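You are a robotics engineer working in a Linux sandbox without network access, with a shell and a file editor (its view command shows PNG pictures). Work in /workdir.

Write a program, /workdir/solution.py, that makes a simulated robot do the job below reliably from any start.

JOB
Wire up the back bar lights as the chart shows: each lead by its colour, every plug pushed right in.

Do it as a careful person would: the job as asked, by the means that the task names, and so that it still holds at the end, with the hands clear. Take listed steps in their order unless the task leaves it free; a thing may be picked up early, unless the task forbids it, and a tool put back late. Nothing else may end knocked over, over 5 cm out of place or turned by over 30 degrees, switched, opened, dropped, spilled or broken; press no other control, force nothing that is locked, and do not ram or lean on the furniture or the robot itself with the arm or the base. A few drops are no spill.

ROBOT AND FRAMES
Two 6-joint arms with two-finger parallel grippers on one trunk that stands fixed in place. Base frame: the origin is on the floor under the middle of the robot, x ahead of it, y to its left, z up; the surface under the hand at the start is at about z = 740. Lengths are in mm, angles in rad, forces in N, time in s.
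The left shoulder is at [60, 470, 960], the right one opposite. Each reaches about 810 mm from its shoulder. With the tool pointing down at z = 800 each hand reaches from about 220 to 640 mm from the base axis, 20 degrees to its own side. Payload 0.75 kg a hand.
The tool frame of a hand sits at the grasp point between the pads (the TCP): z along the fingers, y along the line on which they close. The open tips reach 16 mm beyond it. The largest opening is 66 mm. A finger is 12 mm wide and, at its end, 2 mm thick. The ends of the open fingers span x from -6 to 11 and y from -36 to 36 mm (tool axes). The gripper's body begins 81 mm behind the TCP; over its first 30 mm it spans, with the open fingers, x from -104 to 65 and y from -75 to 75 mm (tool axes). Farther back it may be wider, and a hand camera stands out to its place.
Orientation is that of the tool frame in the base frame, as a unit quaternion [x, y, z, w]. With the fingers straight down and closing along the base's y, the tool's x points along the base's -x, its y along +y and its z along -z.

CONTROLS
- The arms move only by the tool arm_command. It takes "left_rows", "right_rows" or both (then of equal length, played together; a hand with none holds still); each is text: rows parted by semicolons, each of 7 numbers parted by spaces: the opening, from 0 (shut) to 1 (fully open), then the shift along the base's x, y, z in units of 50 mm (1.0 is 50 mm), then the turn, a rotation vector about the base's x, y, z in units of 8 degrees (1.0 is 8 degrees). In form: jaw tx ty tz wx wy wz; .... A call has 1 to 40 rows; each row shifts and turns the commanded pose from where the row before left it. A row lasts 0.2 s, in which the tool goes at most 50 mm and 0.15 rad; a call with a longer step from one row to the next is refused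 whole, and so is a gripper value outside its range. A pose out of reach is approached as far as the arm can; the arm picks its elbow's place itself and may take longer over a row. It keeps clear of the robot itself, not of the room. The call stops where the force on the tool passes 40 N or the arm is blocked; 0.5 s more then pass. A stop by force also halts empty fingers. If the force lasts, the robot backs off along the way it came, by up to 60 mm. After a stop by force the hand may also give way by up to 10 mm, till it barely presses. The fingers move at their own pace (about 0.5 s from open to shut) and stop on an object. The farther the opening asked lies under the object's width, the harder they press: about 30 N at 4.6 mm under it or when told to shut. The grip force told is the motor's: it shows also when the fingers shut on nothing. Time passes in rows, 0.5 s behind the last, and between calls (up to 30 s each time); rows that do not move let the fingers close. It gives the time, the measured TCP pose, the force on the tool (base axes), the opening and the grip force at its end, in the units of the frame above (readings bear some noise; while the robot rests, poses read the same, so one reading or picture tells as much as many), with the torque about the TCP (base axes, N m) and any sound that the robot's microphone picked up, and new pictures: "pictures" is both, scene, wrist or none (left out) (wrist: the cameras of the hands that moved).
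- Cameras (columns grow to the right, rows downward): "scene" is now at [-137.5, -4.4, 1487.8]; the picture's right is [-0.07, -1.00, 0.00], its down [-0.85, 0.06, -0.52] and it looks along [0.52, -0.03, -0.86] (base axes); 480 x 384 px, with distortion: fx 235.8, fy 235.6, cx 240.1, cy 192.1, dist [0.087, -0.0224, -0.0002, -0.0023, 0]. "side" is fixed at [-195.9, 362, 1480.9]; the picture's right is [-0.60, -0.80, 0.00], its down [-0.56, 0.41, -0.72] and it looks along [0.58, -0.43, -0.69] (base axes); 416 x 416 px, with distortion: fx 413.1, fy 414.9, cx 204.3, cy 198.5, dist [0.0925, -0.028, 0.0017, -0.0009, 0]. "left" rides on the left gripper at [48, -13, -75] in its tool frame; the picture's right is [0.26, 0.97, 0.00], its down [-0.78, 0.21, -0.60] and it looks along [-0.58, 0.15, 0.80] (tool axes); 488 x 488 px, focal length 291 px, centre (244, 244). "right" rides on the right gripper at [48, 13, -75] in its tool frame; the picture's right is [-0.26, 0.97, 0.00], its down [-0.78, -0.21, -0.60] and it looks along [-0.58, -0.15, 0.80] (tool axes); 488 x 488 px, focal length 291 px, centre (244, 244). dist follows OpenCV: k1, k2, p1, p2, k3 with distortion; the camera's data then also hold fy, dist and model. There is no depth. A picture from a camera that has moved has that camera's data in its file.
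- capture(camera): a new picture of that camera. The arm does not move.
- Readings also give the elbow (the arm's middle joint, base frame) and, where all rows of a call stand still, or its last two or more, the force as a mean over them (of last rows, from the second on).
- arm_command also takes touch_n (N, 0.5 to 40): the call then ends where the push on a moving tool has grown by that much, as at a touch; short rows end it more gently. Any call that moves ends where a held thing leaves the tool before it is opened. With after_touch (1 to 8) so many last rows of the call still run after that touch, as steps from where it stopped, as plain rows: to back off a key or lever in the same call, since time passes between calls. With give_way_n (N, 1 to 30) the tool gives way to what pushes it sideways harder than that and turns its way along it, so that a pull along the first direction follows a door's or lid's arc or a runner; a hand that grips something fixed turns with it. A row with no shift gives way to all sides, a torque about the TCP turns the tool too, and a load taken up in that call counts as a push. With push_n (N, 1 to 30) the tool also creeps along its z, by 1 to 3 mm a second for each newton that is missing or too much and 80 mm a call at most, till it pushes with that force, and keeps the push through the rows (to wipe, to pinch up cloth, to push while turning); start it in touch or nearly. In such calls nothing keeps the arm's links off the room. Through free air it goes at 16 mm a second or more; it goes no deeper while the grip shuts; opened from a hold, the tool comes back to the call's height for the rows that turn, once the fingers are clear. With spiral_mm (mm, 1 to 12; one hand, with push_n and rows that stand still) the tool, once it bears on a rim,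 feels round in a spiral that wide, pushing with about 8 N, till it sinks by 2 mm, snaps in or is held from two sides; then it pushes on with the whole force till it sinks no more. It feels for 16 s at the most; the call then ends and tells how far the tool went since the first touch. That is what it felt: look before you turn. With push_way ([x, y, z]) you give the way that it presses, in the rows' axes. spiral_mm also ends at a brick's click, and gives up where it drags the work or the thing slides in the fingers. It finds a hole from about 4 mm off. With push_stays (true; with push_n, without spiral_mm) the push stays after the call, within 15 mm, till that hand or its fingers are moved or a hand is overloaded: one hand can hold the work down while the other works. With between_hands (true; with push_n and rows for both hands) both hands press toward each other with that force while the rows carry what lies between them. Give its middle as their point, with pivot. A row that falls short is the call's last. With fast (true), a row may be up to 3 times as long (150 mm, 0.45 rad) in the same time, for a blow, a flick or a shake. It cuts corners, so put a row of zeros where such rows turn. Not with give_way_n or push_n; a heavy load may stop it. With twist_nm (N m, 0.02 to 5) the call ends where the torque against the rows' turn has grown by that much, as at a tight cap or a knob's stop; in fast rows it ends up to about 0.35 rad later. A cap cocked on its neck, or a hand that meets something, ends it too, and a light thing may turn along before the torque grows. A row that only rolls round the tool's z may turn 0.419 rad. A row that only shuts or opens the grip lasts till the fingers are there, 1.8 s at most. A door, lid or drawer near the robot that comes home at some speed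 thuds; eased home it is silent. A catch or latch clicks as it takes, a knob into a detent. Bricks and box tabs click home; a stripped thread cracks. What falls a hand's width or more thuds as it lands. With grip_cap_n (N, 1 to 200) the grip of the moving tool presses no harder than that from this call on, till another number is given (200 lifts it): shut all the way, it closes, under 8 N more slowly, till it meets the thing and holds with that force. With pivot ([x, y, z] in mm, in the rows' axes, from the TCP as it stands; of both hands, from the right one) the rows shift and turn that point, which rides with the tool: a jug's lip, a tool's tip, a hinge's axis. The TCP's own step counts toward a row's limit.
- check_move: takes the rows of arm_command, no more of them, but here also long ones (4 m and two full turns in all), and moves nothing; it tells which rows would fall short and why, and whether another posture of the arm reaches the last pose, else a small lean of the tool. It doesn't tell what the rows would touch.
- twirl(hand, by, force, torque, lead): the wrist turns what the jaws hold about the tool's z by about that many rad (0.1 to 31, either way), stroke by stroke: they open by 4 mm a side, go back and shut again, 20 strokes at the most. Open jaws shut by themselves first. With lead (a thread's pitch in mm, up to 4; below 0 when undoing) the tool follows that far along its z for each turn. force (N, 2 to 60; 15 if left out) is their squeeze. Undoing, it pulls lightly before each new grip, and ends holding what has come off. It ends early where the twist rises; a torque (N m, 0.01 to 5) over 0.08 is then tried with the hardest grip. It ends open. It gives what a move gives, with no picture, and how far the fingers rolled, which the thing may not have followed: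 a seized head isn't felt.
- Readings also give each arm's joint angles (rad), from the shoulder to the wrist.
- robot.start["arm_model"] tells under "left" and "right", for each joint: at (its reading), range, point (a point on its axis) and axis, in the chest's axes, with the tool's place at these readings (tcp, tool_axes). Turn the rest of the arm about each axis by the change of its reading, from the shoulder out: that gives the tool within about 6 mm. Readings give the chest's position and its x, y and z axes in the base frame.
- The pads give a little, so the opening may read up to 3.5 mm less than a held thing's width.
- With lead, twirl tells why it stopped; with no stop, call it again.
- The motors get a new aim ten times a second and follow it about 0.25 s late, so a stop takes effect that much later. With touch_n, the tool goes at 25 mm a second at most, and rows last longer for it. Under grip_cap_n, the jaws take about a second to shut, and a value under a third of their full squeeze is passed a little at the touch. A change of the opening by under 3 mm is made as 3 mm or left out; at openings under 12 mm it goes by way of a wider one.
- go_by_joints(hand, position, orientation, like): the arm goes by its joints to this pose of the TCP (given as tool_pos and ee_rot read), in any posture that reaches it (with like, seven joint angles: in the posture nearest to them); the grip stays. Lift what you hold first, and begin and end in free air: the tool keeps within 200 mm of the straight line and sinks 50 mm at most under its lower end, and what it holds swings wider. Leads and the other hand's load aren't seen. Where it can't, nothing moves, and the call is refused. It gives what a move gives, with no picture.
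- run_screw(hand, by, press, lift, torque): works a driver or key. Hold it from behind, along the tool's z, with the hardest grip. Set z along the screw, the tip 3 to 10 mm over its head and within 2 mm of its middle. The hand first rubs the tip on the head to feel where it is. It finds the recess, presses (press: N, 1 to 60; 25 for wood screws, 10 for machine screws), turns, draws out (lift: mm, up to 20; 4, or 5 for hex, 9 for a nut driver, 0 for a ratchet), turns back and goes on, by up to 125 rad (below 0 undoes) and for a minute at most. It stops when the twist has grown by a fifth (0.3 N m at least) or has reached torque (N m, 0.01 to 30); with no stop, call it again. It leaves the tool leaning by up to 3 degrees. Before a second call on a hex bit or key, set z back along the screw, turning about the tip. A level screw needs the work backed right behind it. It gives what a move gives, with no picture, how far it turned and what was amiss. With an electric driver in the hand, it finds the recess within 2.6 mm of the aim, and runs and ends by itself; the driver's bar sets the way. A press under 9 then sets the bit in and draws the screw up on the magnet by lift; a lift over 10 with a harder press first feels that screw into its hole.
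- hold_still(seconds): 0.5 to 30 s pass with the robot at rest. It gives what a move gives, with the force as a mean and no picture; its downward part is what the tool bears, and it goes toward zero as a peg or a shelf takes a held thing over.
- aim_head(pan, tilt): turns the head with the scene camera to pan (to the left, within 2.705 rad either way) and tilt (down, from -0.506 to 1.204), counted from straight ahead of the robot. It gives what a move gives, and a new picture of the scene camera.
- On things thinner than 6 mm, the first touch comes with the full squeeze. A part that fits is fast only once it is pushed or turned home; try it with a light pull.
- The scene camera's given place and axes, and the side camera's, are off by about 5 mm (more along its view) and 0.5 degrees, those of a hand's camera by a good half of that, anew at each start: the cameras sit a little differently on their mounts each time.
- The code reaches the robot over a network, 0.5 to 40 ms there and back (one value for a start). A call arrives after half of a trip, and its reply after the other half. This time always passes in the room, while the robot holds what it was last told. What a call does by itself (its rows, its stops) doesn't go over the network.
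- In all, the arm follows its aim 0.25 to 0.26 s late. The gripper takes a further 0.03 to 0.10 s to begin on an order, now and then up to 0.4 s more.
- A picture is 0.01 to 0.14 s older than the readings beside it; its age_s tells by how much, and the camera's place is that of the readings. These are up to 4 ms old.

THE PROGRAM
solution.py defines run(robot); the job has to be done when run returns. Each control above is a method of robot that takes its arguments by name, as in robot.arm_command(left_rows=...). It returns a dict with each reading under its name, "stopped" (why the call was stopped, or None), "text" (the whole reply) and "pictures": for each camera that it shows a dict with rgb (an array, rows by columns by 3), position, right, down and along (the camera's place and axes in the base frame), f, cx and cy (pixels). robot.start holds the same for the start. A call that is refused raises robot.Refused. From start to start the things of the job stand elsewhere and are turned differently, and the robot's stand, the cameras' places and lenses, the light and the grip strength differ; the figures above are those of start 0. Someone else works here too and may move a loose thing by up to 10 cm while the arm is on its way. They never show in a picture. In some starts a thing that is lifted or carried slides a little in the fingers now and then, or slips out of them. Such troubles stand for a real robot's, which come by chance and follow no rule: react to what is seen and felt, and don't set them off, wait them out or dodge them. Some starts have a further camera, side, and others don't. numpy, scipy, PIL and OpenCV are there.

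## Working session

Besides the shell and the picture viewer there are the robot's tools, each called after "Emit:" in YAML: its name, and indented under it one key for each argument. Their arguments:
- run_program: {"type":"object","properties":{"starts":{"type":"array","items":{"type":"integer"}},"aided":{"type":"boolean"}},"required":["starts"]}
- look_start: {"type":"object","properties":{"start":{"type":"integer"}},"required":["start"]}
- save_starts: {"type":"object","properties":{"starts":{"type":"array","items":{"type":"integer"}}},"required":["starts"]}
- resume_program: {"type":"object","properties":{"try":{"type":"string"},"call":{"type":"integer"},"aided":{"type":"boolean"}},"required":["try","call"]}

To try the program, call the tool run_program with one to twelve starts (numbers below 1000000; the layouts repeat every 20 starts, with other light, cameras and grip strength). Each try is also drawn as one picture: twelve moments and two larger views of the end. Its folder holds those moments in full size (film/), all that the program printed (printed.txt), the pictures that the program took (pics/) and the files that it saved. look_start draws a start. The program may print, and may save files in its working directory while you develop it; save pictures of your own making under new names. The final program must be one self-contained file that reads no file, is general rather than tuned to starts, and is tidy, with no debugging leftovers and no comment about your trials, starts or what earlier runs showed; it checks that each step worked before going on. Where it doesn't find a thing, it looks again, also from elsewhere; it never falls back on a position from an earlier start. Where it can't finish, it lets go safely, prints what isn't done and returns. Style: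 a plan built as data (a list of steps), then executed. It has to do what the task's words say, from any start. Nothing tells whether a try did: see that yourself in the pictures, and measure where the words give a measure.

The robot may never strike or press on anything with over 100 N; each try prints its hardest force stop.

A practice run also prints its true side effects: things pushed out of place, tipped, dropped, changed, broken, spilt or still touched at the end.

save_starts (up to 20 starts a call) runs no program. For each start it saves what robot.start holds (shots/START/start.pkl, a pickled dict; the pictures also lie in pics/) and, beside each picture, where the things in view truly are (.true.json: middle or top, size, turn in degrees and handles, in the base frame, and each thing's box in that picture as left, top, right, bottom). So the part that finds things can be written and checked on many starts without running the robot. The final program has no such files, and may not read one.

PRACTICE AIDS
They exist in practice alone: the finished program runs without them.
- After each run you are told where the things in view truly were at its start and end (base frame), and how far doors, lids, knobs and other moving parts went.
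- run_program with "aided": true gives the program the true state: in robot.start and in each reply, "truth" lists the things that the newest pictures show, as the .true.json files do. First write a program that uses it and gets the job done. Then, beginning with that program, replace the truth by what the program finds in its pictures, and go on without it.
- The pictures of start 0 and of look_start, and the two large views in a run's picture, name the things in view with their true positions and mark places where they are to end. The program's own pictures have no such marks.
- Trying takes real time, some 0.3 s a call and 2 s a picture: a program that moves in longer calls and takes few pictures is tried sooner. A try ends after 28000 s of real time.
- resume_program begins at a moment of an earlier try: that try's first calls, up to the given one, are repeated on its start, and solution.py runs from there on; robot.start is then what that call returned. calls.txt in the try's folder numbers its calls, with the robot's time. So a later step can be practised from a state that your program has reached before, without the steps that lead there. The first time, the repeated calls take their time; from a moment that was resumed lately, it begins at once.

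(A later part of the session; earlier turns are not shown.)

```bash
cd /workdir && cat src/p2_board.py src/p3_calibration.py
```

```text
# ---------------------------------------------------------------- the board
# The board's frame: origin on the table under the middle of the row of front faces,
# x into the sockets, y to the left.

DECK_Z, SOCKET_Z, LID_Z = 14.0, 30.0, 54.0

# name: middle y, width, depth, colour, shade of its print against the housing
DEVICES = {
    "power pack": (332.5, 110, 70, (45, 43, 40), 1),
    "dimmer": (192.5, 100, 70, (205, 205, 198), -1),
    "splitter": (12.5, 190, 60, (115, 120, 128), 1),
    "shelf light": (-152.5, 70, 70, (170, 170, 172), -1),
    "menu light": (-252.5, 70, 70, (185, 140, 30), -1),
    "till light": (-352.5, 70, 70, (25, 70, 50), 1),
}
LAMP_X, LAMP_RADIUS, LAMP_Z = 42.0, 24.0, 106.0

# name: device, y, the housing's shade between the hole (0) and its ring (1)
SOCKETS = {
    "power pack OUT": ("power pack", 307.5, 0.0),
    "dimmer IN": ("dimmer", 218.5, 1.0),
    "dimmer OUT": ("dimmer", 166.5, 1.0),
    "splitter IN": ("splitter", 81.5, 0.55),
    "splitter A": ("splitter", 35.5, 0.55),
    "splitter B": ("splitter", -10.5, 0.55),
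    "splitter C": ("splitter", -56.5, 0.55),
    "shelf light": ("shelf light", -152.5, 1.0),
    "menu light": ("menu light", -252.5, 0.6),
    "till light": ("till light", -352.5, 0.15),
}

# device, face, text, middle y, middle z (front) or x (lid), width, height
LABELS = [
    ("power pack", "front", "OUT", 307.4, 45.6, 31.2, 10.5),
    ("dimmer", "front", "IN", 218.4, 45.4, 14.0, 10.5),
    ("dimmer", "front", "OUT", 166.3, 45.5, 31.4, 10.5),
    ("splitter", "front", "IN", 81.6, 45.5, 14.0, 10.5),
    ("splitter", "front", "A", 35.8, 45.6, 10.6, 10.5),
    ("splitter", "front", "B", -10.4, 45.4, 9.3, 10.5),
    ("splitter", "front", "C", -56.5, 45.4, 9.9, 10.5),
    ("shelf light", "front", "SHELF", -152.2, 45.3, 40.3, 9.0),
    ("menu light", "front", "MENU", -252.2, 45.5, 39.1, 9.3),
    ("till light", "front", "TILL", -352.1, 45.4, 32.4, 10.7),
    ("power pack", "lid", "OUT", 307.5, 8.4, 34.2, 11.7),
    ("dimmer", "lid", "IN", 218.5, 8.2, 14.8, 11.5),
    ("dimmer", "lid", "OUT", 166.3, 8.3, 33.8, 11.5),
    ("splitter", "lid", "IN", 81.7, 7.0, 12.9, 10.0),
    ("splitter", "lid", "A", 35.6, 7.2, 9.8, 10.0),
    ("splitter", "lid", "B", -10.5, 7.0, 8.8, 10.0),
    ("splitter", "lid", "C", -56.5, 7.2, 9.5, 10.0),
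    ("shelf light", "lid", "SHELF", -152.3, 8.5, 40.2, 9.0),
    ("menu light", "lid", "MENU", -252.3, 8.6, 39.0, 9.3),
    ("till light", "lid", "TILL", -352.4, 8.3, 35.7, 12.0),
    ("dimmer", "lid", "DIMMER", 192.3, 57.8, 83.7, 14.0),
    ("splitter", "lid", "SPLITTER", 12.8, 49.5, 94.7, 13.5),
]

# Bold capitals 72 high: the advance, then the strokes' middle lines as x, y, x, y, ...
GLYPHS = {
    "A": (72, [7, 0, 36, 70, 64, 0], [17, 22, 55, 22]),
    "B": (72, [14, 37, 46, 37, 57, 32, 60, 21, 56, 10, 45, 6, 14, 6, 14, 66, 44, 66, 54, 62,
               56, 52, 53, 42, 46, 37]),
    "C": (72, [61, 51, 53, 63, 38, 67, 22, 62, 13, 48, 12, 30, 18, 12, 29, 5, 44, 5, 55, 11,
               61, 23]),
    "D": (72, [14, 6, 14, 66, 42, 66, 54, 59, 60, 44, 60, 28, 54, 13, 42, 6, 14, 6]),
    "E": (67, [61, 66, 14, 66, 14, 6, 62, 6], [14, 37, 58, 37]),
    "F": (61, [57, 66, 14, 66, 14, 0], [14, 35, 54, 35]),
    "H": (72, [14, 0, 14, 72], [58, 0, 58, 72], [14, 37, 58, 37]),
    "I": (28, [14, 0, 14, 72]),
    "L": (61, [14, 72, 14, 6, 58, 6]),
    "M": (83, [13, 0, 13, 72], [18, 70, 42, 2, 65, 70], [70, 72, 70, 0]),
    "N": (72, [13, 0, 13, 72], [17, 68, 55, 4], [59, 0, 59, 72]),
    "O": (78, [39, 67, 24, 63, 14, 51, 11, 36, 14, 20, 24, 8, 39, 5, 54, 8, 64, 20, 67, 36,
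               64, 51, 54, 63, 39, 67]),
    "P": (67, [14, 0, 14, 66, 42, 66, 53, 60, 56, 49, 53, 38, 42, 32, 14, 32]),
    "R": (72, [14, 0, 14, 66, 45, 66, 56, 61, 59, 50, 55, 39, 44, 34, 14, 34], [41, 33, 62, 0]),
    "S": (67, [54, 52, 48, 63, 33, 67, 18, 63, 12, 53, 17, 43, 34, 37, 51, 31, 56, 20, 50, 8,
               34, 5, 18, 9, 10, 21]),
    "T": (61, [2, 66, 59, 66], [30, 66, 30, 0]),
    "U": (72, [14, 72, 14, 24, 19, 10, 29, 5, 43, 5, 53, 10, 58, 24, 58, 72]),
}


def lettering(text):
    """A word's ink, cut to its edges."""
    ink = np.zeros((73, sum(GLYPHS[letter][0] for letter in text)), np.uint8)
    left = 0
    for letter in text:
        advance, *strokes = GLYPHS[letter]
        for stroke in strokes:
            line = np.reshape(stroke, (-1, 2)) * [1, -1] + [left, 72]
            cv2.polylines(ink, [line.astype(np.int32)], False, 255, 13)
        left += advance
    used = np.nonzero(ink.any(0))[0]
    return ink[:, used[0]:used[-1] + 1].astype(np.float32) / 255


def shifted_correlation(image, valid, pattern):
    """The normalised correlation of a pattern with the valid part of an image at each
    shift, and the share of the pattern's contrast that lies on that part."""
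    def correlate(a, b):
        return cv2.matchTemplate(a, b, cv2.TM_CCORR)
    valid = valid.astype(np.float32)
    image = (image - image[valid > 0].mean()) * valid
    pattern = pattern - pattern.mean()
    ones = np.ones_like(pattern)
    count = np.maximum(correlate(valid, ones), 1)
    sum_i, sum_p = correlate(image, ones), correlate(valid, pattern)
    var_i = correlate(image * image, ones) - sum_i ** 2 / count
    var_p = correlate(valid, pattern * pattern) - sum_p ** 2 / count
    both = correlate(image, pattern) - sum_i * sum_p / count
    return (both / np.sqrt(np.maximum(var_i, count) * np.maximum(var_p, 1e-3)),
            var_p / (pattern * pattern).sum())


def peak_of(score):
    """The highest point of a map as (column, row), between its cells; None at its rim."""
    row, column = np.unravel_index(np.argmax(score), score.shape)
    if not (0 < row < score.shape[0] - 1 and 0 < column < score.shape[1] - 1):
        return None
    def between(a, b, c):
        return 0.5 * (a - c) / min(a - 2 * b + c, -1e-9)
    return np.array([column + between(*score[row, column - 1:column + 2]),
                     row + between(*score[row - 1:row + 2, column])])


class Mark:
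    """A printed word or a socket on one face of a device, and how it looks from ahead."""

    CELL = 1 / 3

    def __init__(self, name, face, y, height, pattern):
        self.name, self.pattern = name, cv2.GaussianBlur(pattern, (0, 0), 1.0)
        self.is_socket = name in SOCKETS
        self.across = -EY
        self.down, self.normal = (-EZ, -EX) if face == "front" else (-EX, EZ)
        self.middle = np.array([0, y, height] if face == "front" else [height, y, LID_Z], float)

    @classmethod
    def label(cls, device, face, text, y, height, width, size):
        fine = cv2.resize(lettering(text), (round(width * 12), round(size * 12)))
        shape = np.array([round(size / cls.CELL) + 8, round(width / cls.CELL) + 12])
        pad = shape * 4 - fine.shape
        fine = np.pad(fine, [(n // 2, n - n // 2) for n in pad])
        pattern = cv2.resize(fine, tuple(shape[::-1]), interpolation=cv2.INTER_AREA)
        return cls(f"{device}, {face}: {text}", face, y, height, pattern * DEVICES[device][4])

    @classmethod
    def socket(cls, name):
        _, y, shade = SOCKETS[name]
        radius = np.hypot(*np.mgrid[-16:17, -16:17]) * cls.CELL
        pattern = np.interp(radius, [2.7, 3.0, 3.5, 3.8], [0, 1, 1, shade])
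        return cls(name, "front", y, SOCKET_Z, pattern.astype(np.float32))

    def find(self, view, grey, board, reach):
        """Looks for the mark within reach (mm) of where it should be. Gives a point of it,
        that point's pixel and how far this may be off."""
        sight = board.inner(view.pose.p) - self.middle
        distance = np.linalg.norm(sight)
        facing = sight @ self.normal / distance
        pixel = view.project(board.outer(self.middle))
        if facing < 0.3 or distance > 520 * np.sqrt(facing) or np.abs(pixel - 244).max() > 300:
            return None
        if reach > (6 if self.is_socket else 14) and self.pattern.size < 2500:
            return None
        rim = np.ceil(np.array([reach, reach / facing]) / self.CELL).astype(int) + 1
        size = np.array(self.pattern.shape[::-1])
        steps = np.array([self.across, self.down]) * self.CELL
        corner = self.middle - ((size - 1) / 2 + rim) @ steps
        image, valid = view.sample(board.outer(grid(corner, *steps, *(size + 2 * rim))), grey)
        if valid.sum() < 200:
            return None
        score, seen = shifted_correlation(image, valid, self.pattern)
        least = 0.7 if self.is_socket or reach > 8 else np.clip(1200 / self.pattern.size, 0.25, 0.7)
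        peak = peak_of(score * np.clip((seen - least) * 20 + 1, 0, 1))
        if peak is None:
            return None
        column, row = np.round(peak).astype(int)
        if score[row, column] < 0.62 or seen[row - 1:row + 2, column - 1:column + 2].min() < least:
            return None
        used = np.argwhere(valid[row:row + size[1], column:column + size[0]]).mean(0)[::-1]
        point = self.middle + (used - (size - 1) / 2) @ steps
        noise = 0.2 + (25 if self.is_socket else 40 / seen[row, column]) / distance
        return point, view.project(board.outer(point + (peak - rim) @ steps)), noise


MARKS = [Mark.label(*label) for label in LABELS] + [Mark.socket(name) for name in SOCKETS]


def opponent(rgb):
    """Brightness and two colour differences, on a scale that the exposure only shifts."""
    r, g, b = np.moveaxis(np.log(np.asarray(rgb, np.float32) + 15), -1, 0)
    return np.stack([(r + g + b) / 3, 2 * (r - g), 1.5 * ((r + g) / 2 - b)], -1)


def find_board(view):
    """The board's pose, from a distant view of its row of housings, and the match."""
    cell = 3.0
    pattern = np.full((30, 276, 3), (140, 122, 95), np.float32)
    for y, width, depth, colour, _ in DEVICES.values():
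        columns = slice(round(138 - (y + width / 2) / cell), round(138 - (y - width / 2) / cell))
        pattern[round(22 - min(depth, 66) / cell):22, columns] = colour
        pattern[22:29, columns] = np.multiply(colour, 0.7)
    pattern = cv2.GaussianBlur(opponent(pattern), (0, 0), 1.0)
    colours = opponent(view.rgb)
    best = (-1.0, None)
    for yaw in np.radians(np.arange(-12, 12.1, 1.0)):
        frame = Pose([0, 0, TABLE_Z], turn(EZ * yaw))
        image, _ = view.sample(frame.outer(grid([850, 750, LID_Z], -EY * cell, -EX * cell, 500, 190)),
                               colours)
        score = cv2.matchTemplate(image, pattern, cv2.TM_CCOEFF_NORMED)
        peak = peak_of(score)
        if peak is not None and score.max() > best[0]:
            origin = [850 - (peak[1] + 21.5) * cell, 750 - (peak[0] + 137.5) * cell, 0]
            best = (float(score.max()), Pose(frame.outer(origin), frame.R))
    return best[1], best[0]


# ---------------------------------------------------------------- where things truly are

# The hand camera's place in the left tool frame; the right one is its mirror image.
MOUNT = Pose([48.4, -12.85, -74.7], Rotation.from_matrix(np.array(
    [[0.256, 0.9667, 0], [-0.7758, 0.2054, -0.5966], [-0.5767, 0.1527, 0.8025]]).T).as_matrix())

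# A finger in the tool frame, y counted outward from its pad.
FINGER = np.array([(9, 0, 16.1), (-0.8, 0, 16.1), (9, 2.4, 16.1), (-0.8, 2.4, 16.1),
                   (-20.9, 5.5, -40), (16.4, 17.4, -20), (28, 4.5, -40), (28, 22, -40),
                   (28, 8, -60), (30, 32, -62), (-30, 8.5, -70), (-30, 30, -70)])
FINGER_EDGES = [(0, 1, 0.2, 0.8), (1, 4, 0.05, 0.9), (2, 5, 0.05, 0.8)]


def finger_points(points, side, width):
    return (points + [0, width / 2, 0]) * [1, side, 1]


def edge_offsets(image, pixels, normals, reach):
    """How far along its normal each pixel lies from the best step from dark to light."""
    steps = np.arange(-reach, reach + 0.1, 0.5)
    uv = (pixels[:, None] + normals[:, None] * steps[None, :, None]).astype(np.float32)
    profile = cv2.remap(image, uv, None, cv2.INTER_LINEAR)
    rise = profile[:, 2:] - profile[:, :-2]
    behind = np.maximum(np.arange(rise.shape[1]) - 4, 0)
    rise = rise * (np.maximum.accumulate(profile, 1)[:, behind] < 75)
    best = np.clip(rise.argmax(1), 1, rise.shape[1] - 2)
    a, b, c = (rise[np.arange(len(best)), best + k] for k in (-1, 0, 1))
    offsets = steps[best + 1] + 0.25 * (a - c) / np.minimum(a - 2 * b + c, -1e-6)
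    return offsets, (b > 8) & (np.abs(offsets) < reach) & (np.abs(pixels - 244).max(1) < 240)


class Calibration:
    """A Kalman filter for the board's place and, for each arm, the errors of its joint
    readings and of its camera's mount. Hand pictures of the board and fingers feed it."""

    BOARD = slice(0, 3)
    SPREADS = {
        "offset": [0.012, 0.012, 0.012, 0.03, 0.03, 0.03],
        "sag": [0, 0.0015, 0.0025, 0.006, 0.006, 0.006],
        "play": [0, 0, 0, 0.003, 0.003, 0.003],
        "drift": [0.0012, 0.0012, 0.0015, 0.003, 0.003, 0.003],
        "mount": [2.8, 2.8, 2.8, 0.005, 0.005, 0.005],
    }

    def __init__(self, chains, board):
        self.chains = chains
        spreads = [9.0, 9.0, 0.015]
        self.part = {}
        for hand in HANDS:
            for name, values in self.SPREADS.items():
                self.part[hand, name] = slice(len(spreads), len(spreads) + 6)
                spreads += values
        self.scale = np.array(spreads)
        self.x, self.P = np.zeros(len(spreads)), np.eye(len(spreads))
        self.first_board = board
        self.last_q = {}
        self.sightings = {hand: 0 for hand in HANDS}

    def value(self, hand, name):
        part = self.part[hand, name]
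        return self.x[part] * self.scale[part]

    @property
    def board(self):
        dx, dy, yaw = self.x[self.BOARD] * self.scale[self.BOARD]
        return Pose(self.first_board.p + [dx, dy, 0], turn(EZ * yaw) @ self.first_board.R)

    def mount(self, hand):
        mirror = np.array([1, SIDE[hand], 1])
        error = self.value(hand, "mount")
        axes = mirror[:, None] * MOUNT.R * [SIDE[hand], 1, 1]
        return Pose(MOUNT.p * mirror + error[:3], turn(error[3:]) @ axes)

    def gains(self, hand, q):
        """How much each kind of error moves each joint in this posture."""
        torques = self.chains[hand].weight_torques(q)
        kept = np.exp(-np.linalg.norm(q - self.last_q.get(hand, q)) / 0.6)
        return {"offset": 1.0, "sag": torques, "play": np.tanh(torques / 0.05), "drift": kept}

    def joint_errors(self, hand, q):
        return sum(gain * self.value(hand, name) for name, gain in self.gains(hand, q).items())

    def tool(self, hand, q):
        """Where the tool truly is when the joints read q."""
        return self.chains[hand].forward(q + self.joint_errors(hand, q))[0]

    def linearise(self, view, hand, q, points):
        """The pixels of points of the board, and their derivatives by the state."""
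        tool, on_axes, axes = self.chains[hand].forward(q + self.joint_errors(hand, q))
        view.pose = camera = tool * self.mount(hand)
        board = self.board
        places = board.outer(points)
        moves = np.zeros((len(points), len(self.x), 3))
        moves[:, :2] = EX, EY
        moves[:, 2] = np.cross(EZ, places - board.p)
        by_joint = -np.cross(axes, places[:, None] - on_axes)
        for name, gain in self.gains(hand, q).items():
            moves[:, self.part[hand, name]] = by_joint * np.reshape(gain, (-1, 1))
        moves[:, self.part[hand, "mount"]] = -np.concatenate(
            [np.tile(tool.R.T, (len(points), 1, 1)),
             np.cross(tool.R.T, (places - camera.p)[:, None])], 1)
        return view.project(places), view.derivative(places) @ moves.transpose(0, 2, 1) * self.scale

    def fit(self, prior, measure, rounds):
        """Moves the state from its prior to the best robust fit; gives the new covariance."""
        for tolerance in rounds:
            misses, slopes = measure()
            weights = 1 / (1 + (misses ** 2).sum(1) / tolerance ** 2) ** 2
            H = (slopes * np.sqrt(weights)[:, None, None]).reshape(-1, len(prior))
            r = (misses * np.sqrt(weights)[:, None]).ravel() + H @ (self.x - prior)
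            gain = np.linalg.solve(H @ self.P @ H.T + np.eye(len(H)), H @ self.P).T
            self.x = prior + gain @ r
        P = self.P - gain @ H @ self.P
        return (P + P.T) / 2

    def see_fingers(self, view, hand, width):
        """Sets the camera's mount by the outline of the open fingers."""
        image = cv2.GaussianBlur(view.rgb.mean(2), (0, 0), 0.8)
        points, ahead, inside = [], [], []
        for side in (1, -1):
            corners = finger_points(FINGER, side, width)
            for a, b, first, last in FINGER_EDGES:
                for share in np.linspace(first, last, 8):
                    points.append(corners[a] + (corners[b] - corners[a]) * share)
                    ahead.append(points[-1] + unit(corners[b] - corners[a]))
                    inside.append(finger_points(np.array([3, 2, 0]), side, width))
        points = np.array(points)
        prior, part = self.x.copy(), self.part[hand, "mount"]
        for reach in (22, 16, 12, 8, 5, 3, 3):
            view.pose = self.mount(hand)
            pixels = view.project(points)
            normals = unit(view.project(ahead) - pixels)[:, ::-1] * [1, -1]
            normals *= np.sign(((pixels - view.project(inside)) * normals).sum(1))[:, None]
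            offsets, found = edge_offsets(image, pixels, normals, reach)
            edges = pixels + normals * offsets[:, None]

            def measure():
                view.pose = self.mount(hand)
                moves = np.zeros((len(points), len(prior), 3))
                moves[:, part] = -np.concatenate(
                    [np.tile(np.eye(3), (len(points), 1, 1)),
                     np.cross(np.eye(3), (points - view.pose.p)[:, None])], 1)
                slopes = normals[:, None] @ view.derivative(points) @ moves.transpose(0, 2, 1)
                misses = ((edges - view.project(points)) * normals).sum(1, keepdims=True)
                return misses[found] / 0.5, slopes[found] * self.scale / 0.5

            if found.sum() < 12:
                break
            P = self.fit(prior, measure, [reach, reach / 2, reach / 2])
        if (found & (np.abs(offsets) < 0.8)).mean() < 0.75:
            self.x = prior
            return False
        self.P = P
        return True

    def move_on(self, hand, q):
        """Forgets the part of the joints' errors that held only in the last posture."""
        kept = min(self.gains(hand, q)["drift"], 0.985)
        part = self.part[hand, "drift"]
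        self.x[part] *= kept
        self.P[part] *= kept
        self.P[:, part] *= kept
        self.P[part, part] += (1 - kept ** 2) * np.eye(6)
        self.last_q[hand] = q

    def see_board(self, view, hand, q, marks):
        """Matches the board's marks in a hand picture and sets the view's pose by them.
        Gives the names of those that fit."""
        self.move_on(hand, q)
        grey = view.rgb.mean(2)
        middles = np.array([mark.middle for mark in marks])
        prior, P, fitting = self.x.copy(), self.P, []
        for _ in range(3):
            _, slopes = self.linearise(view, hand, q, middles)
            ranges = np.linalg.norm(self.board.outer(middles) - view.pose.p, axis=1)
            doubts = np.sqrt(np.einsum("nij,jk,nik->n", slopes, P, slopes)) * ranges / view.focal[0]
            found = [(mark, mark.find(view, grey, self.board, min(2.5 * doubt + 1.5, 36)))
                     for mark, doubt in zip(marks, doubts)]
            found = [(mark, *match) for mark, match in found if match is not None]
            if not found:
                fitting = []
                break
            seen, points, pixels, noise = map(np.array, zip(*found))

            def measure():
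                expected, slopes = self.linearise(view, hand, q, points)
                return (pixels - expected) / noise[:, None], slopes / noise[:, None, None]

            P = self.fit(prior, measure, [300, 60, 20, 8, 4, 4])
            fitting = [mark.name for mark, miss in zip(seen, measure()[0]) if np.hypot(*miss) < 3]
            self.debug = (seen, points, pixels, measure()[0] * noise[:, None])
            if doubts[np.argmin(ranges)] < 2.0 and len(fitting) == len(found):
                break
        change = self.x - prior
        surprise = change @ np.linalg.solve(self.P + 1e-9 * np.eye(len(prior)), change)
        self.surprise = surprise
        if fitting and surprise < 12 * len(fitting) and (len(fitting) > 2 or self.sightings[hand]):
            self.P = P
            self.sightings[hand] += 1
        else:
            self.x, fitting = prior, []
        view.pose = self.tool(hand, q) * self.mount(hand)
        return fitting

    def hide_fingers(self, view, hand, width):
        for side in (1, -1):
            view.hide(finger_points(FINGER, side, width), self.mount(hand))
```

```bash
cd /workdir && cat src/p4_plugs.py src/p5_arm.py src/p6_rig.py
```

```text
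# ---------------------------------------------------------------- the leads
# A plug's frame: origin in the middle of its body, x toward its pin.

PLUG_RADIUS, PLUG_FRONT, PLUG_TIP = 6.5, 13.0, 23.0
COLOURS = ("black", "white", "red", "blue", "yellow")


def lathe(*rings):
    angles = np.linspace(0, 2 * np.pi, 20, endpoint=False)
    return np.array([(x, radius * np.cos(a), radius * np.sin(a))
                     for x, radius in rings for a in angles])


BODY = lathe((PLUG_FRONT, PLUG_RADIUS), (-11.8, PLUG_RADIUS), (-13, 5.3))
TAIL = lathe((-13, 4.0), (-23, 2.8))
PIN = lathe((PLUG_FRONT, 3.2), (PLUG_TIP, 3.0))
CORD = lathe((-23, 2.2), (-33, 2.2))
SURROUND = lathe((PLUG_FRONT + 4, 10.5), (-15, 10.5))


def plug_pose(middle, yaw):
    return Pose(middle, turn(EZ * yaw))


def yaw_of(pose):
    return np.arctan2(pose.R[1, 0], pose.R[0, 0])


def lead_evidence(view, table):
    """For each lead a map that is 1 where its colour shows, -1 on the bare table and 0
    where something else may hide it. table is the table's colour."""
    light, red, yellow = np.moveaxis(opponent(cv2.GaussianBlur(view.rgb, (0, 0), 0.6)) - table, -1, 0)
    bare = view.clear * np.exp(-(red / 0.2) ** 2 - (yellow / 0.16) ** 2) + 1e-3
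    def blur(image):
        small = cv2.resize(image, None, fx=1 / 8, fy=1 / 8, interpolation=cv2.INTER_AREA)
        return cv2.resize(cv2.GaussianBlur(small, (0, 0), 3), image.shape[::-1])
    light = light - blur(light * bare) / blur(bare)
    neutral = (0.5 - np.hypot(red + 0.15, yellow + 0.3)) / 0.1
    maps = {
        "red": (red - 0.8) / 0.4,
        "blue": (-yellow - 0.85) / 0.3,
        "yellow": (yellow - 0.65 - np.maximum(red - 0.3, 0)) / 0.3,
        "white": np.minimum((light / 0.5 - yellow / 0.3 - 1) / 0.5, neutral),
        "black": np.minimum((-light / 0.75 - yellow / 0.4 - 1) / 0.4, neutral),
    }
    maps = {colour: np.clip(value, -1, 1).astype(np.float32) for colour, value in maps.items()}
    covers = {colour: cv2.dilate(np.uint8(maps[colour] > 0), np.ones((3, 3))) == 0
              for colour in ("red", "blue", "yellow")}
    for colour in ("black", "white"):
        maps[colour][~np.all(list(covers.values()), 0)] = -1
    anything = np.max(list(maps.values()), 0)
    return {colour: view.clear * np.where(value < 0, np.maximum(value, np.minimum(anything, 0) - 0.15),
                                          value)
            for colour, value in maps.items()}


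class Silhouette:
    """Compares a plug's outline with the evidence for its colour near a first guess."""

    def __init__(self, view, evidence, guess, reach):
        self.view = view
        pixels = view.project(guess.outer(box((-33 - reach, 23 + reach), (-11 - reach, 11 + reach),
                                              (-11, 11))))
        self.corner = np.clip(pixels.min(0), -40, 520)
        size = np.clip(pixels.max(0), -30, 530) - self.corner
        self.zoom = 4.0 * max(view.pose.inner(guess.p)[2], 30) / view.focal[0]
        self.evidence = cv2.warpAffine(
            evidence, np.c_[np.eye(2), -self.corner] * self.zoom,
            tuple(np.maximum(size * self.zoom, 8).astype(int)))

    def draw(self, pose, *parts):
        mask = np.zeros(self.evidence.shape, np.float32)
        for points, value in parts:
            outline = (self.view.project(pose.outer(points)) - self.corner) * self.zoom
            hull = cv2.convexHull(np.round(np.clip(outline, -2000, 2000) * 16).astype(np.int32))
            cv2.fillConvexPoly(mask, hull, value, cv2.LINE_8, 4)
        return mask

    def covered(self, pose):
        """The evidence that the plug explains, roughly in square mm."""
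        mask = self.draw(pose, (TAIL, 1), (BODY, 1))
        return float(np.vdot(mask, self.evidence)) / 16

    def fit(self, guess, freedoms, stiffness):
        """The best pose. Each freedom is a shift and a turn in the guess's frame, of the
        size that costs stiffness square mm of evidence."""
        def pose(x):
            move = x @ freedoms
            return guess * Pose(move[:3], turn(move[3:]))
        x = np.zeros(len(freedoms))
        for step in (0.6, 0.2):
            x = minimize(lambda x: stiffness * x @ x - self.covered(pose(x)), x, method="Nelder-Mead",
                         options={"initial_simplex": x + step * np.eye(len(x) + 1, len(x)),
                                  "xatol": 0.01, "fatol": 0.2}).x
        return pose(x)

    def shares(self, pose):
        """The mean evidence on the body, on the tail and cord, and around the body."""
        mask = self.draw(pose, (SURROUND, 3), (PIN, 0), (CORD, 2), (TAIL, 2), (BODY, 1))
        return [float(self.evidence[mask == k].sum() / max((mask == k).sum(), 1)) for k in (1, 2, 3)]


LYING = np.array([[3, 0, 0, 0, 0, 0], [0, 3, 0, 0, 0, 0], [0, 0, 0, 0, 0, 0.2]])


def fit_lying(view, evidence, guess):
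    """A plug on the table near the guess, and how well it matches (1 at best)."""
    silhouette = Silhouette(view, evidence, guess, 8)
    pose = silhouette.fit(guess, LYING, 1.0)
    body, tail, around = silhouette.shares(pose)
    return pose, 0.6 * body + 0.4 * tail - max(around + 0.4, 0)


def plug_patterns():
    """How a plug looks from above, a cell to the mm, at each of its headings."""
    x, y = np.meshgrid(np.arange(32, -33, -1), np.arange(32, -33, -1), indexing="ij")
    yaws = np.radians(np.arange(0, 360, 10))
    along = np.multiply.outer(np.cos(yaws), x) + np.multiply.outer(np.sin(yaws), y)
    aside = np.abs(np.multiply.outer(np.cos(yaws), y) - np.multiply.outer(np.sin(yaws), x))
    body = (np.abs(along) < 13) & (aside < 6.5)
    tail = (along <= -13) & (along > -31) & (aside < 2.8)
    around = (np.abs(along) < 19) & (aside < 10.5) & ~body & (aside > 3.5)
    ahead = (along > 23) & (along < 31) & (aside < 3)
    return yaws, (body + 1.5 * tail - 0.6 * around - 1.0 * ahead).astype(np.float32)


PLUG_YAWS, PLUG_PATTERNS = plug_patterns()


def find_plugs(view, evidence, centre, reach):
    """The plugs of one colour that lie on the table within reach (x, y) of a place."""
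    size = 2 * np.array(reach, int) + 65
    corner = np.array([*(np.array(centre[:2]) + size // 2), TABLE_Z + PLUG_RADIUS])
    top, _ = view.sample(grid(corner, -EY, -EX, size[1], size[0]), evidence)
    top[~_] = 0
    solid = cv2.GaussianBlur(np.maximum(top, 0), (0, 0), 4.5)
    solid[:36], solid[-36:], solid[:, :36], solid[:, -36:] = 0, 0, 0, 0
    plugs = []
    for _ in range(8):
        row, column = np.unravel_index(np.argmax(solid), solid.shape)
        if solid[row, column] < 0.55:
            break
        around = cv2.getRectSubPix(top, (81, 81), (float(column), float(row)))
        scores = np.array([cv2.matchTemplate(around, pattern, cv2.TM_CCORR) for pattern in PLUG_PATTERNS])
        turned, down, across = np.unravel_index(np.argmax(scores), scores.shape)
        cv2.circle(solid, (int(column), int(row)), 11, 0, -1)
        guess = plug_pose(corner - [row + down - 8, column + across - 8, 0], PLUG_YAWS[turned])
        if scores.max() > 250 and all(np.linalg.norm(guess.p - plug.p) > 9 for plug, _ in plugs):
            plugs.append(fit_lying(view, evidence, guess))
    return plugs


def hide_board(view, board):
    for y, width, depth, _, _ in DEVICES.values():
        view.hide(board.outer(box((0, depth), (y - width / 2, y + width / 2), (DECK_Z, LID_Z))))


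def table_colour(view, board):
    """The colour of the table in front of the board, if enough of it is in sight."""
    colours, seen = view.sample(board.outer(grid([-15, 420, 0], -4 * EY, -4 * EX, 210, 55)))
    return np.median(opponent(colours[seen]), 0) if seen.sum() > 300 else None


# ---------------------------------------------------------------- moving an arm

FULL_WIDTH = 66.0
PLINTH_X, PLINTH_Z = 165.0, 835.0
HAND_BODY = np.vstack([box((-22, 22), np.linspace(-75, 75, 7), (-81, -111)),
                       box((45, 65), (-25, 0, 25), (-66, -92)),
                       box((-104, -80, -55), (-24, 0, 24), (-88, -135)),
                       box((-35, 35), (-35, 35), (-160, -230))])
FINGER_SKIN = np.vstack([FINGER, *[np.linspace(FINGER[a], FINGER[b], 7)
                                   for a, b in ((1, 4), (2, 5), (3, 11), (5, 7))]])


class Trouble(Exception):
    """A step didn't work out as meant."""


def finger_skins(width):
    return np.vstack([finger_points(FINGER_SKIN, side, width) for side in (1, -1)])


def clearance(points, board):
    """How far points stay from the board, the things on it and the robot's plinth."""
    local = board.inner(points)
    blocks = [((-5, -415, -50), (75, 415, DECK_Z))]
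    for name, (y, width, depth, _, _) in DEVICES.items():
        blocks.append(((0, y - width / 2, 0), (depth, y + width / 2, LID_Z)))
        if name.endswith("light"):
            blocks.append(((LAMP_X - LAMP_RADIUS, y - LAMP_RADIUS, 0),
                           (LAMP_X + LAMP_RADIUS, y + LAMP_RADIUS, LAMP_Z)))
        if name == "dimmer":
            blocks.append(((10, y - 20, 0), (55, y + 20, LID_Z + 24)))
    low, high = np.array(blocks).transpose(1, 0, 2)[:, :, None]
    outside = np.maximum(np.maximum(low - local, local - high), 0)
    plinth = np.hypot(np.maximum(points[:, 0] - PLINTH_X, 0), np.maximum(points[:, 2] - PLINTH_Z, 0))
    return min(np.linalg.norm(outside, axis=-1).min(), plinth.min() - 4)


def between(first, last, shift=40.0, angle=0.12):
    """Poses in even steps from first (left out) to last, the shortest way."""
    twist = turn_vector(last.R @ first.R.T)
    count = int(max(np.linalg.norm(last.p - first.p) / shift, np.linalg.norm(twist) / angle)) + 1
    return [Pose(first.p + (last.p - first.p) * k / count, turn(twist * k / count) @ first.R)
            for k in range(1, count + 1)]


def stroke(target, way, length):
    """Poses that run up to the target along a way and slow down. The joints' friction then
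    leaves the same error each time, so a second stroke cancels it."""
    return [target.shifted(-way * length * share) for share in (1, 1, 0.67, 0.4, 0.23, 0.1, 0.03, 0)]


def row_text(rows):
    return ";".join(" ".join(f"{number:.5f}" for number in row) for row in rows)


class Arm:
    """One arm. All poses given to it are true ones, not those that its motors read."""

    def __init__(self, hand, calibration, start):
        self.hand, self.side, self.calibration = hand, SIDE[hand], calibration
        self.chain = calibration.chains[hand]
        self.opening = FULL_WIDTH
        self.read(start)

    def read(self, reply):
        self.q = self.chain.reading(reply, self.hand)
        self.width = reply[f"{self.hand}_width"]

    @property
    def tool(self):
        return self.calibration.tool(self.hand, self.q)

    def reading_for(self, pose):
        """What the motors read when the tool is truly at a pose."""
        q = self.chain.solve(pose)[0]
        read = self.chain.forward(q - self.calibration.joint_errors(self.hand, q))[0]
        return read * self.chain.forward(q)[0].inverse() * pose

    def slack(self, pose):
        """How many mm a pose could move before the arm is stretched or its wrist at a limit."""
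        q, spare = self.chain.solve(pose)
        inside = np.minimum(q - self.chain.range[:, 0], self.chain.range[:, 1] - q).min()
        return min(spare, 150 * inside, 150 * (q[4] - 0.2))

    def room(self, pose, width):
        """How far the hand stays from everything but the table and the leads."""
        return clearance(pose.outer(np.vstack([HAND_BODY, finger_skins(width)])), self.calibration.board)

    def stance(self, pose):
        """A pose as the wrist's x and y, the tool's z, and a yaw that the wrist gets to, pitch, roll."""
        yaw, roll, tip = Rotation.from_matrix(pose.R).as_euler("ZXY")
        wrist = pose.outer([0, 0, -self.chain.hand])
        dx, dy, _ = wrist - self.chain.shoulder
        outward = np.arctan2(dy, dx)
        return np.array([*wrist[:2], pose.p[2], outward + wrap(yaw - outward), wrap(np.pi - tip), roll])

    def sweep(self, stances):
        """Poses in small steps through a row of stances."""
        poses = []
        for a, b in zip(stances, stances[1:]):
            count = int(np.ceil(max(np.linalg.norm((b - a)[:3]) / 35, np.linalg.norm((b - a)[3:]) / 0.11) - 0.05))
            for stance in np.linspace(a, b, count + 1)[1:]:
                axes = tool_axes(*stance[3:])
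                poses.append(Pose(stance[:3] + self.chain.hand * axes[:, 2] * [1, 1, 0], axes))
        return poses

    def route(self, target, height):
        """Poses that lead to the target, travelling no lower than a height."""
        ends = [self.tool, target]
        first, last = map(self.stance, ends)
        least = min(12, *(self.room(pose, self.opening) - 1 for pose in ends))
        for lift, inward, upright in ((0, 0, 0), (0, 30, 0.5), (50, 30, 0.5), (0, 0, 1), (40, 60, 1),
                                      (100, 60, 1)):
            above = [np.r_[end[:2], max(end[2], height), end[3:]] for end in (first, last)]
            aside = [np.r_[end[:2] + inward * unit([320, 240 * self.side] - end[:2]),
                           max(end[2], height + lift), end[3], end[4:] * (1 - upright)]
                     for end in (first, last)]
            poses = self.sweep([first, above[0], *aside, above[1], last])
            joints = [self.q] + [self.chain.solve(pose)[0] for pose in poses]
            if np.abs(np.diff(joints, axis=0)).max(initial=0) < 0.5 and all(
                    self.slack(pose) > 2 and self.room(pose, self.opening) > least for pose in poses):
                return poses
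        raise Trouble(f"the {self.hand} hand finds no way")

    def rows(self, poses):
        """Rows that take the tool through poses, as steps from where it is now."""
        rows, last = [], self.chain.forward(self.q)[0]
        for pose in poses:
            for step in between(last, self.reading_for(pose), 48, 0.145):
                rows.append([self.opening / FULL_WIDTH, *(step.p - last.p) / 50,
                             *np.degrees(turn_vector(step.R @ last.R.T)) / 8])
                last = step
        return rows

    def rest(self, count):
        return [[self.opening / FULL_WIDTH, 0, 0, 0, 0, 0, 0]] * count


# ---------------------------------------------------------------- the robot as a whole

TRAVEL_Z = TABLE_Z + 85


class Rig:
    """Both arms and their cameras."""

    def __init__(self, robot):
        self.robot = robot
        self.calibration = Calibration({hand: Chain(robot.start, hand) for hand in HANDS},
                                       self.board_from_afar())
        self.arms = {hand: Arm(hand, self.calibration, robot.start) for hand in HANDS}
        self.table = {}
        self.reply = robot.start

    @property
    def board(self):
        return self.calibration.board

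    def board_from_afar(self):
        reply = self.robot.start
        for pan, tilt in ((0, 0.85), (0.3, 0.85), (-0.3, 0.85), (None, None)):
            board, match = find_board(View(reply["pictures"]["scene"]))
            if match > 0.5:
                return board
            if pan is not None:
                reply = self.robot.aim_head(pan=pan, tilt=tilt)
        raise Trouble("the board isn't in sight")

    def send(self, rows, look=False, **options):
        """Plays rows for one or both arms, then rests. Tells why they were cut short, if so."""
        count = max(map(len, rows.values())) + 1
        rows = {arm: own + arm.rest(count - len(own)) for arm, own in rows.items()}
        for first in range(0, count, 40):
            texts = {f"{arm.hand}_rows": row_text(own[first:first + 40]) for arm, own in rows.items()}
            pictures = "wrist" if look and first + 40 >= count else "none"
            try:
                self.reply = self.robot.arm_command(**texts, pictures=pictures, **options)
            except self.robot.Refused as refusal:
                return str(refusal)
            for arm in self.arms.values():
                arm.read(self.reply)
            if self.reply["stopped"]:
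                return self.reply["stopped"]
        return None

    def move(self, paths, look=False):
        """Takes arms along their poses and checks that they got there."""
        stopped = self.send({arm: arm.rows(poses) for arm, poses in paths.items()}, look)
        if stopped:
            raise Trouble(f"a move was cut short: {stopped}")
        for arm, poses in paths.items():
            if poses and np.linalg.norm(arm.tool.p - poses[-1].p) > 35:
                raise Trouble(f"the {arm.hand} hand didn't get where it was sent")

    def view(self, arm, held=None, marks=MARKS):
        """The arm's newest picture, placed by the board's marks in it."""
        pictures = self.reply.get("pictures") or {}
        if arm.hand not in pictures:
            pictures = self.robot.capture(camera=arm.hand)["pictures"]
        view = View(pictures[arm.hand])
        self.calibration.hide_fingers(view, arm.hand, arm.width)
        unhidden = view.clear.copy()
        if held is not None:
            for part in (BODY, PIN):
                view.hide(held.outer(part), self.calibration.mount(arm.hand))
        view.marks = self.calibration.see_board(view, arm.hand, arm.q, marks)
        view.clear = unhidden
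        hide_board(view, self.board)
        colour = table_colour(view, self.board)
        if colour is not None:
            self.table[arm.hand] = colour
        return view

    def evidence(self, arm, view):
        return lead_evidence(view, self.table[arm.hand])

    def parking(self, arm):
        return Pose([290, 380 * arm.side, TABLE_Z + 200], tool_axes(0))

    def park(self, *arms):
        away = [arm for arm in arms if np.linalg.norm(arm.tool.p - self.parking(arm).p) > 70]
        if away:
            self.move({arm: arm.route(self.parking(arm), TRAVEL_Z) for arm in away})

    def calibrate(self):
        """Each hand looks at its own fingers and at the board from several sides."""
        tour = [(-130, 250, 170, 0, 10, 0), (-120, 190, 150, 0, 15, 0), (-90, 320, 90, 0, 15, 0),
                (-110, 330, 90, -70, 15, 0), (-140, 270, 100, -40, 20, 0), (-110, 220, 85, 0, 25, 18),
                (-110, 220, 85, 0, 20, -18), (-130, 180, 100, 40, 15, 0), (-130, 200, 90, 75, 10, 0),
                (-100, 170, 90, 0, 25, 0)]
        self.move({arm: arm.route(Pose([270, 260 * arm.side, TABLE_Z + 130], tool_axes(-1.2 * arm.side)),
                                  TRAVEL_Z) for arm in self.arms.values()}, look=True)
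        for hand, arm in self.arms.items():
            print(hand, self.calibration.see_fingers(View(self.reply["pictures"][hand]), hand, arm.width))
        for x, y, z, *angles in tour:
            paths = {}
            for arm in self.arms.values():
                yaw, pitch, roll = np.radians(angles) * [arm.side, 1, arm.side]
                pose = Pose([self.board.p[0] + x, y * arm.side, TABLE_Z + z], tool_axes(yaw, pitch, roll))
                if arm.slack(pose) > 15:
                    paths[arm] = arm.route(pose, TRAVEL_Z)
            if paths:
                self.move(paths, look=True)
            for arm in paths:
                self.view(arm)
        for hand, count in self.calibration.sightings.items():
            if count < 3:
                raise Trouble(f"the {hand} camera doesn't make out the board")

    def survey(self):
        """Looks over the table from above. Gives the pictures with their evidence."""
        looks = []
        near, far = (255, -0.05), (self.board.p[0] - 150, 0.17)
        for (x, pitch), middle in ((near, 115), (near, -115), (far, -115), (far, 115)):
            self.move({arm: arm.route(Pose([x, middle + 235 * arm.side, TABLE_Z + 245], tool_axes(0, pitch)),
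                                      TRAVEL_Z) for arm in self.arms.values()}, look=True)
            for arm in self.arms.values():
                view = self.view(arm)
                looks.append((view, self.evidence(arm, view)))
        return looks
```

```bash
cd /workdir && cat solution.py devlog.py
```

```text
import sys; sys.path.insert(0,'/workdir')
from sol import *
from devlog import *
np.set_printoptions(precision=1,suppress=True,linewidth=190)
def run(robot):
    sys.stdout=open('out.txt','w',buffering=1)
    main(Proxy(robot))
def draw(view,pose,name):
    im=cv2.resize(np.uint8(view.rgb[:,:,::-1]),None,fx=2,fy=2,interpolation=cv2.INTER_CUBIC)
    for part in (BODY,TAIL,PIN): cv2.polylines(im,[cv2.convexHull(np.int32((view.project(pose.outer(part))*2+.5)*16))],True,(0,255,0),1,cv2.LINE_AA,4)
    cv2.imwrite(name+'.jpg',im[::-1,::-1])
def grasp(plug,pitch,roll=0,along=-3):
    R=tool_axes(yaw_of(plug),pitch,roll)
    low=finger_skins(20)[[0,1,2,3,40,41,42,43]]@R.T
    mid=plug.outer([along,0,0])
    # tool z where the axis crosses
    depth=16.1-(6.5-(4.9*np.sin(pitch)))/np.cos(pitch)
    return Pose(mid-R@[3.5,0,depth],R)
def main(robot):
    rig=Rig(robot);rig.calibrate();print('board',rig.board.p,rig.calibration.sightings)
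    looks=rig.survey();P={}
    for c in COLOURS:
        f=sorted([x for v,E in looks for x in find_plugs(v,E[c],[(170+rig.board.p[0]-10)/2,v.pose.p[1]],((rig.board.p[0]-180)/2,260))],key=lambda x:-x[1]);P[c]=[]
        for p,s in f:
            if all(np.linalg.norm(p.p-o.p)>22 for o,_ in P[c]): P[c].append((p,s))
        print(c,[(p.p[:2],round(np.degrees(yaw_of(p))),round(s,2)) for p,s in P[c]])
    for n,(c,h,sock) in enumerate([('red','right','menu light'),('blue','right','till light'),('black','left','power pack OUT'),('white','right','shelf light')]):
      try:
        arm=rig.arms[h];rig.park(*[a for a in rig.arms.values() if a is not arm])
        plug=max([p for p,s in P[c][:2]],key=lambda p:p.p[1]*arm.side);pitch=np.radians(20)
        arm.opening=22;G=grasp(plug,pitch);print(c,'slack',arm.slack(G),arm.room(G,22))
        if arm.slack(G)<10 or arm.room(G,22)<8: continue
        H=G.shifted([0,0,45]);rig.move({arm:arm.route(H.shifted([0,0,30]),TRAVEL_Z)+stroke(H,-EZ,30)},look=True)
        for k,z in enumerate((28,None)):
            v=rig.view(arm);f=find_plugs(v,rig.evidence(arm,v)[c],plug.p,(30,30));plug,s=max(f,key=lambda x:x[1]);G=grasp(plug,pitch)
            print('hover',plug.p,np.degrees(yaw_of(plug)).round(1),round(s,2),'off',plug.inner(arm.tool.p)-plug.inner(G.p),np.degrees(turn_vector(arm.tool.R@G.R.T)));draw(v,plug,f'h{n}_{k}')
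            if z: rig.move({arm:stroke(G.shifted([0,0,z]),-EZ,25)},look=True)
        rig.move({arm:stroke(G.shifted([0,0,-3]),-EZ,50)},look=True);v=rig.view(arm);draw(v,plug,f'h{n}_3')
        print('down',plug.inner(arm.tool.p)-plug.inner(G.p),robot.last[h+'_ft_force'])
        arm.opening=0;print(rig.send({arm:arm.rest(4)},look=True),'w',arm.width,robot.last[h+'_finger_force'],plug.inner(arm.tool.p)-plug.inner(G.p))
        held=arm.tool.inverse()*plug;held.p[1]=0;ax=held.R[:,0];held.R=turn(EY*np.arctan2(-ax[2],ax[0]))
        print('held',held.p,np.degrees(np.arctan2(ax[2],-ax[0])))
        v=rig.view(arm,held);draw(v,arm.tool*held,f'h{n}_4')
        rig.move({arm:[arm.tool.shifted([0,0,z]) for z in(5,15,35,60)]},look=True);v=rig.view(arm,held);draw(v,arm.tool*held,f'h{n}_5');robot.note('held',held=held,h=h,c=c)
        S=lambda gap:rig.board*Pose([-PLUG_TIP-gap,SOCKETS[sock][1],SOCKET_Z])*held.inverse()
        way=rig.board.R[:,0]
        rig.move({arm:arm.route(S(50),TRAVEL_Z-10)+stroke(S(22),way,28)},look=True)
        def state(tag):
            t=rig.board.inverse()*arm.tool*held;e=t.outer([PLUG_TIP,0,0])-[0,SOCKETS[sock][1],SOCKET_Z]
            print(len(robot.log),tag,'tip',e,'ang',np.degrees(turn_vector(t.R)),'F',robot.last[h+'_ft_force'],'M',robot.last[h+'_moment'],'w',arm.width,extra(robot.last));return e
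        for k,gap in enumerate((12,3,3,None)):
            v=rig.view(arm,held);draw(v,arm.tool*held,f'i{n}_{k}');print(v.marks);e=state('app')
            if gap: rig.move({arm:stroke(S(gap),way,22)},look=True)
        def step(d,w=np.zeros(3),tag='s'):
            st=rig.send({arm:[[0,*np.array(d)/50,*np.degrees(w)/8]]+arm.rest(1)});robot.note('step',h=h,n=n,d=d,w=w,kind=tag,q=arm.q,F=robot.last[h+'_mean force'],M=robot.last[h+'_moment']);state(tag);return st
        for k in range(22):
            w=-turn_vector((rig.board.inverse()*arm.tool*held).R)
            if step(way*2,w*(k>3)) or 'snap' in robot.last['text'] or np.dot(robot.last[h+'_ft_force'],way)<-34: break
        if 'snap' in robot.last['text']:
            for d in ((4,0,0),(-4,0,0),(-4,0,0),(0,8,0),(0,-8,0),(0,-8,0),(0,8,0),(0,0,6),(0,0,-6),(0,0,-6),(0,0,6)):
                if step(d,tag='k'): break
        arm.opening=24;print(rig.send({arm:arm.rest(3)},look=True));v=rig.view(arm);state('open');draw(v,S(-10)*held,f'i{n}_6')
        rig.move({arm:[arm.tool.shifted([-a*.3,0,a]) for a in(10,25,45,70)]},look=True);v=rig.view(arm);draw(v,S(-10)*held,f'i{n}_7')
      except (Trouble,ValueError) as t: print('trouble',t,extra(robot.last))
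import pickle,sys,os,glob,json,cv2,numpy as np
class Proxy:
    def __init__(s,robot):
        s._r=robot;s.start=robot.start;s.Refused=robot.Refused;s.log=[];s.f=open('log.pkl','wb');pickle.dump(robot.start,s.f)
    def __getattr__(s,name):
        fn=getattr(s._r,name)
        def call(**kw):
            try: r=fn(**kw)
            except s.Refused as e:
                pickle.dump(('call',name,kw,str(e)),s.f);print('REFUSED',e);raise
            light=dict(r)
            if r.get('pictures'): light['pictures']={c:dict(p,rgb=cv2.imencode('.png',p['rgb'])[1]) for c,p in r['pictures'].items()}
            pickle.dump(('call',name,kw,light),s.f);s.f.flush();s.log.append(name);s.last=r
            return r
        return call
    def note(s,tag,**kw): pickle.dump(('note',tag,kw,len(s.log)),s.f);s.f.flush()
def load(d):
    f=open(d+'/log.pkl','rb');st=pickle.load(f);L=[]
    while True:
        try: L.append(pickle.load(f))
        except Exception: break
    return st,L
def unpack(r):
    if isinstance(r,dict) and r.get('pictures'): r=dict(r,pictures={c:dict(p,rgb=cv2.imdecode(p['rgb'],1)) for c,p in r['pictures'].items()})
    return r
class End(BaseException): pass
class Replay:
    class Refused(Exception): pass
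    def __init__(s,d):
        s.start,L=load(d);s.calls=[l for l in L if l[0]=='call'];s.log=[]
    def __getattr__(s,name):
        def call(**kw):
            if len(s.log)>=len(s.calls): raise End()
            _,n,k,r=s.calls[len(s.log)];s.log.append(n)
            if n!=name or k.get('pictures')!=kw.get('pictures') or set(k)!=set(kw): print('DIVERGED at',len(s.log),n,name);raise End()
            if isinstance(r,str): raise s.Refused(r)
            s.last=unpack(r);return s.last
        return call
    def note(s,*a,**k): pass
def extra(r): return [l for l in r['text'].split('\n') if not l.startswith(('left_','right_','time','chest','head','truth')) and 'joints allow' not in l]
```

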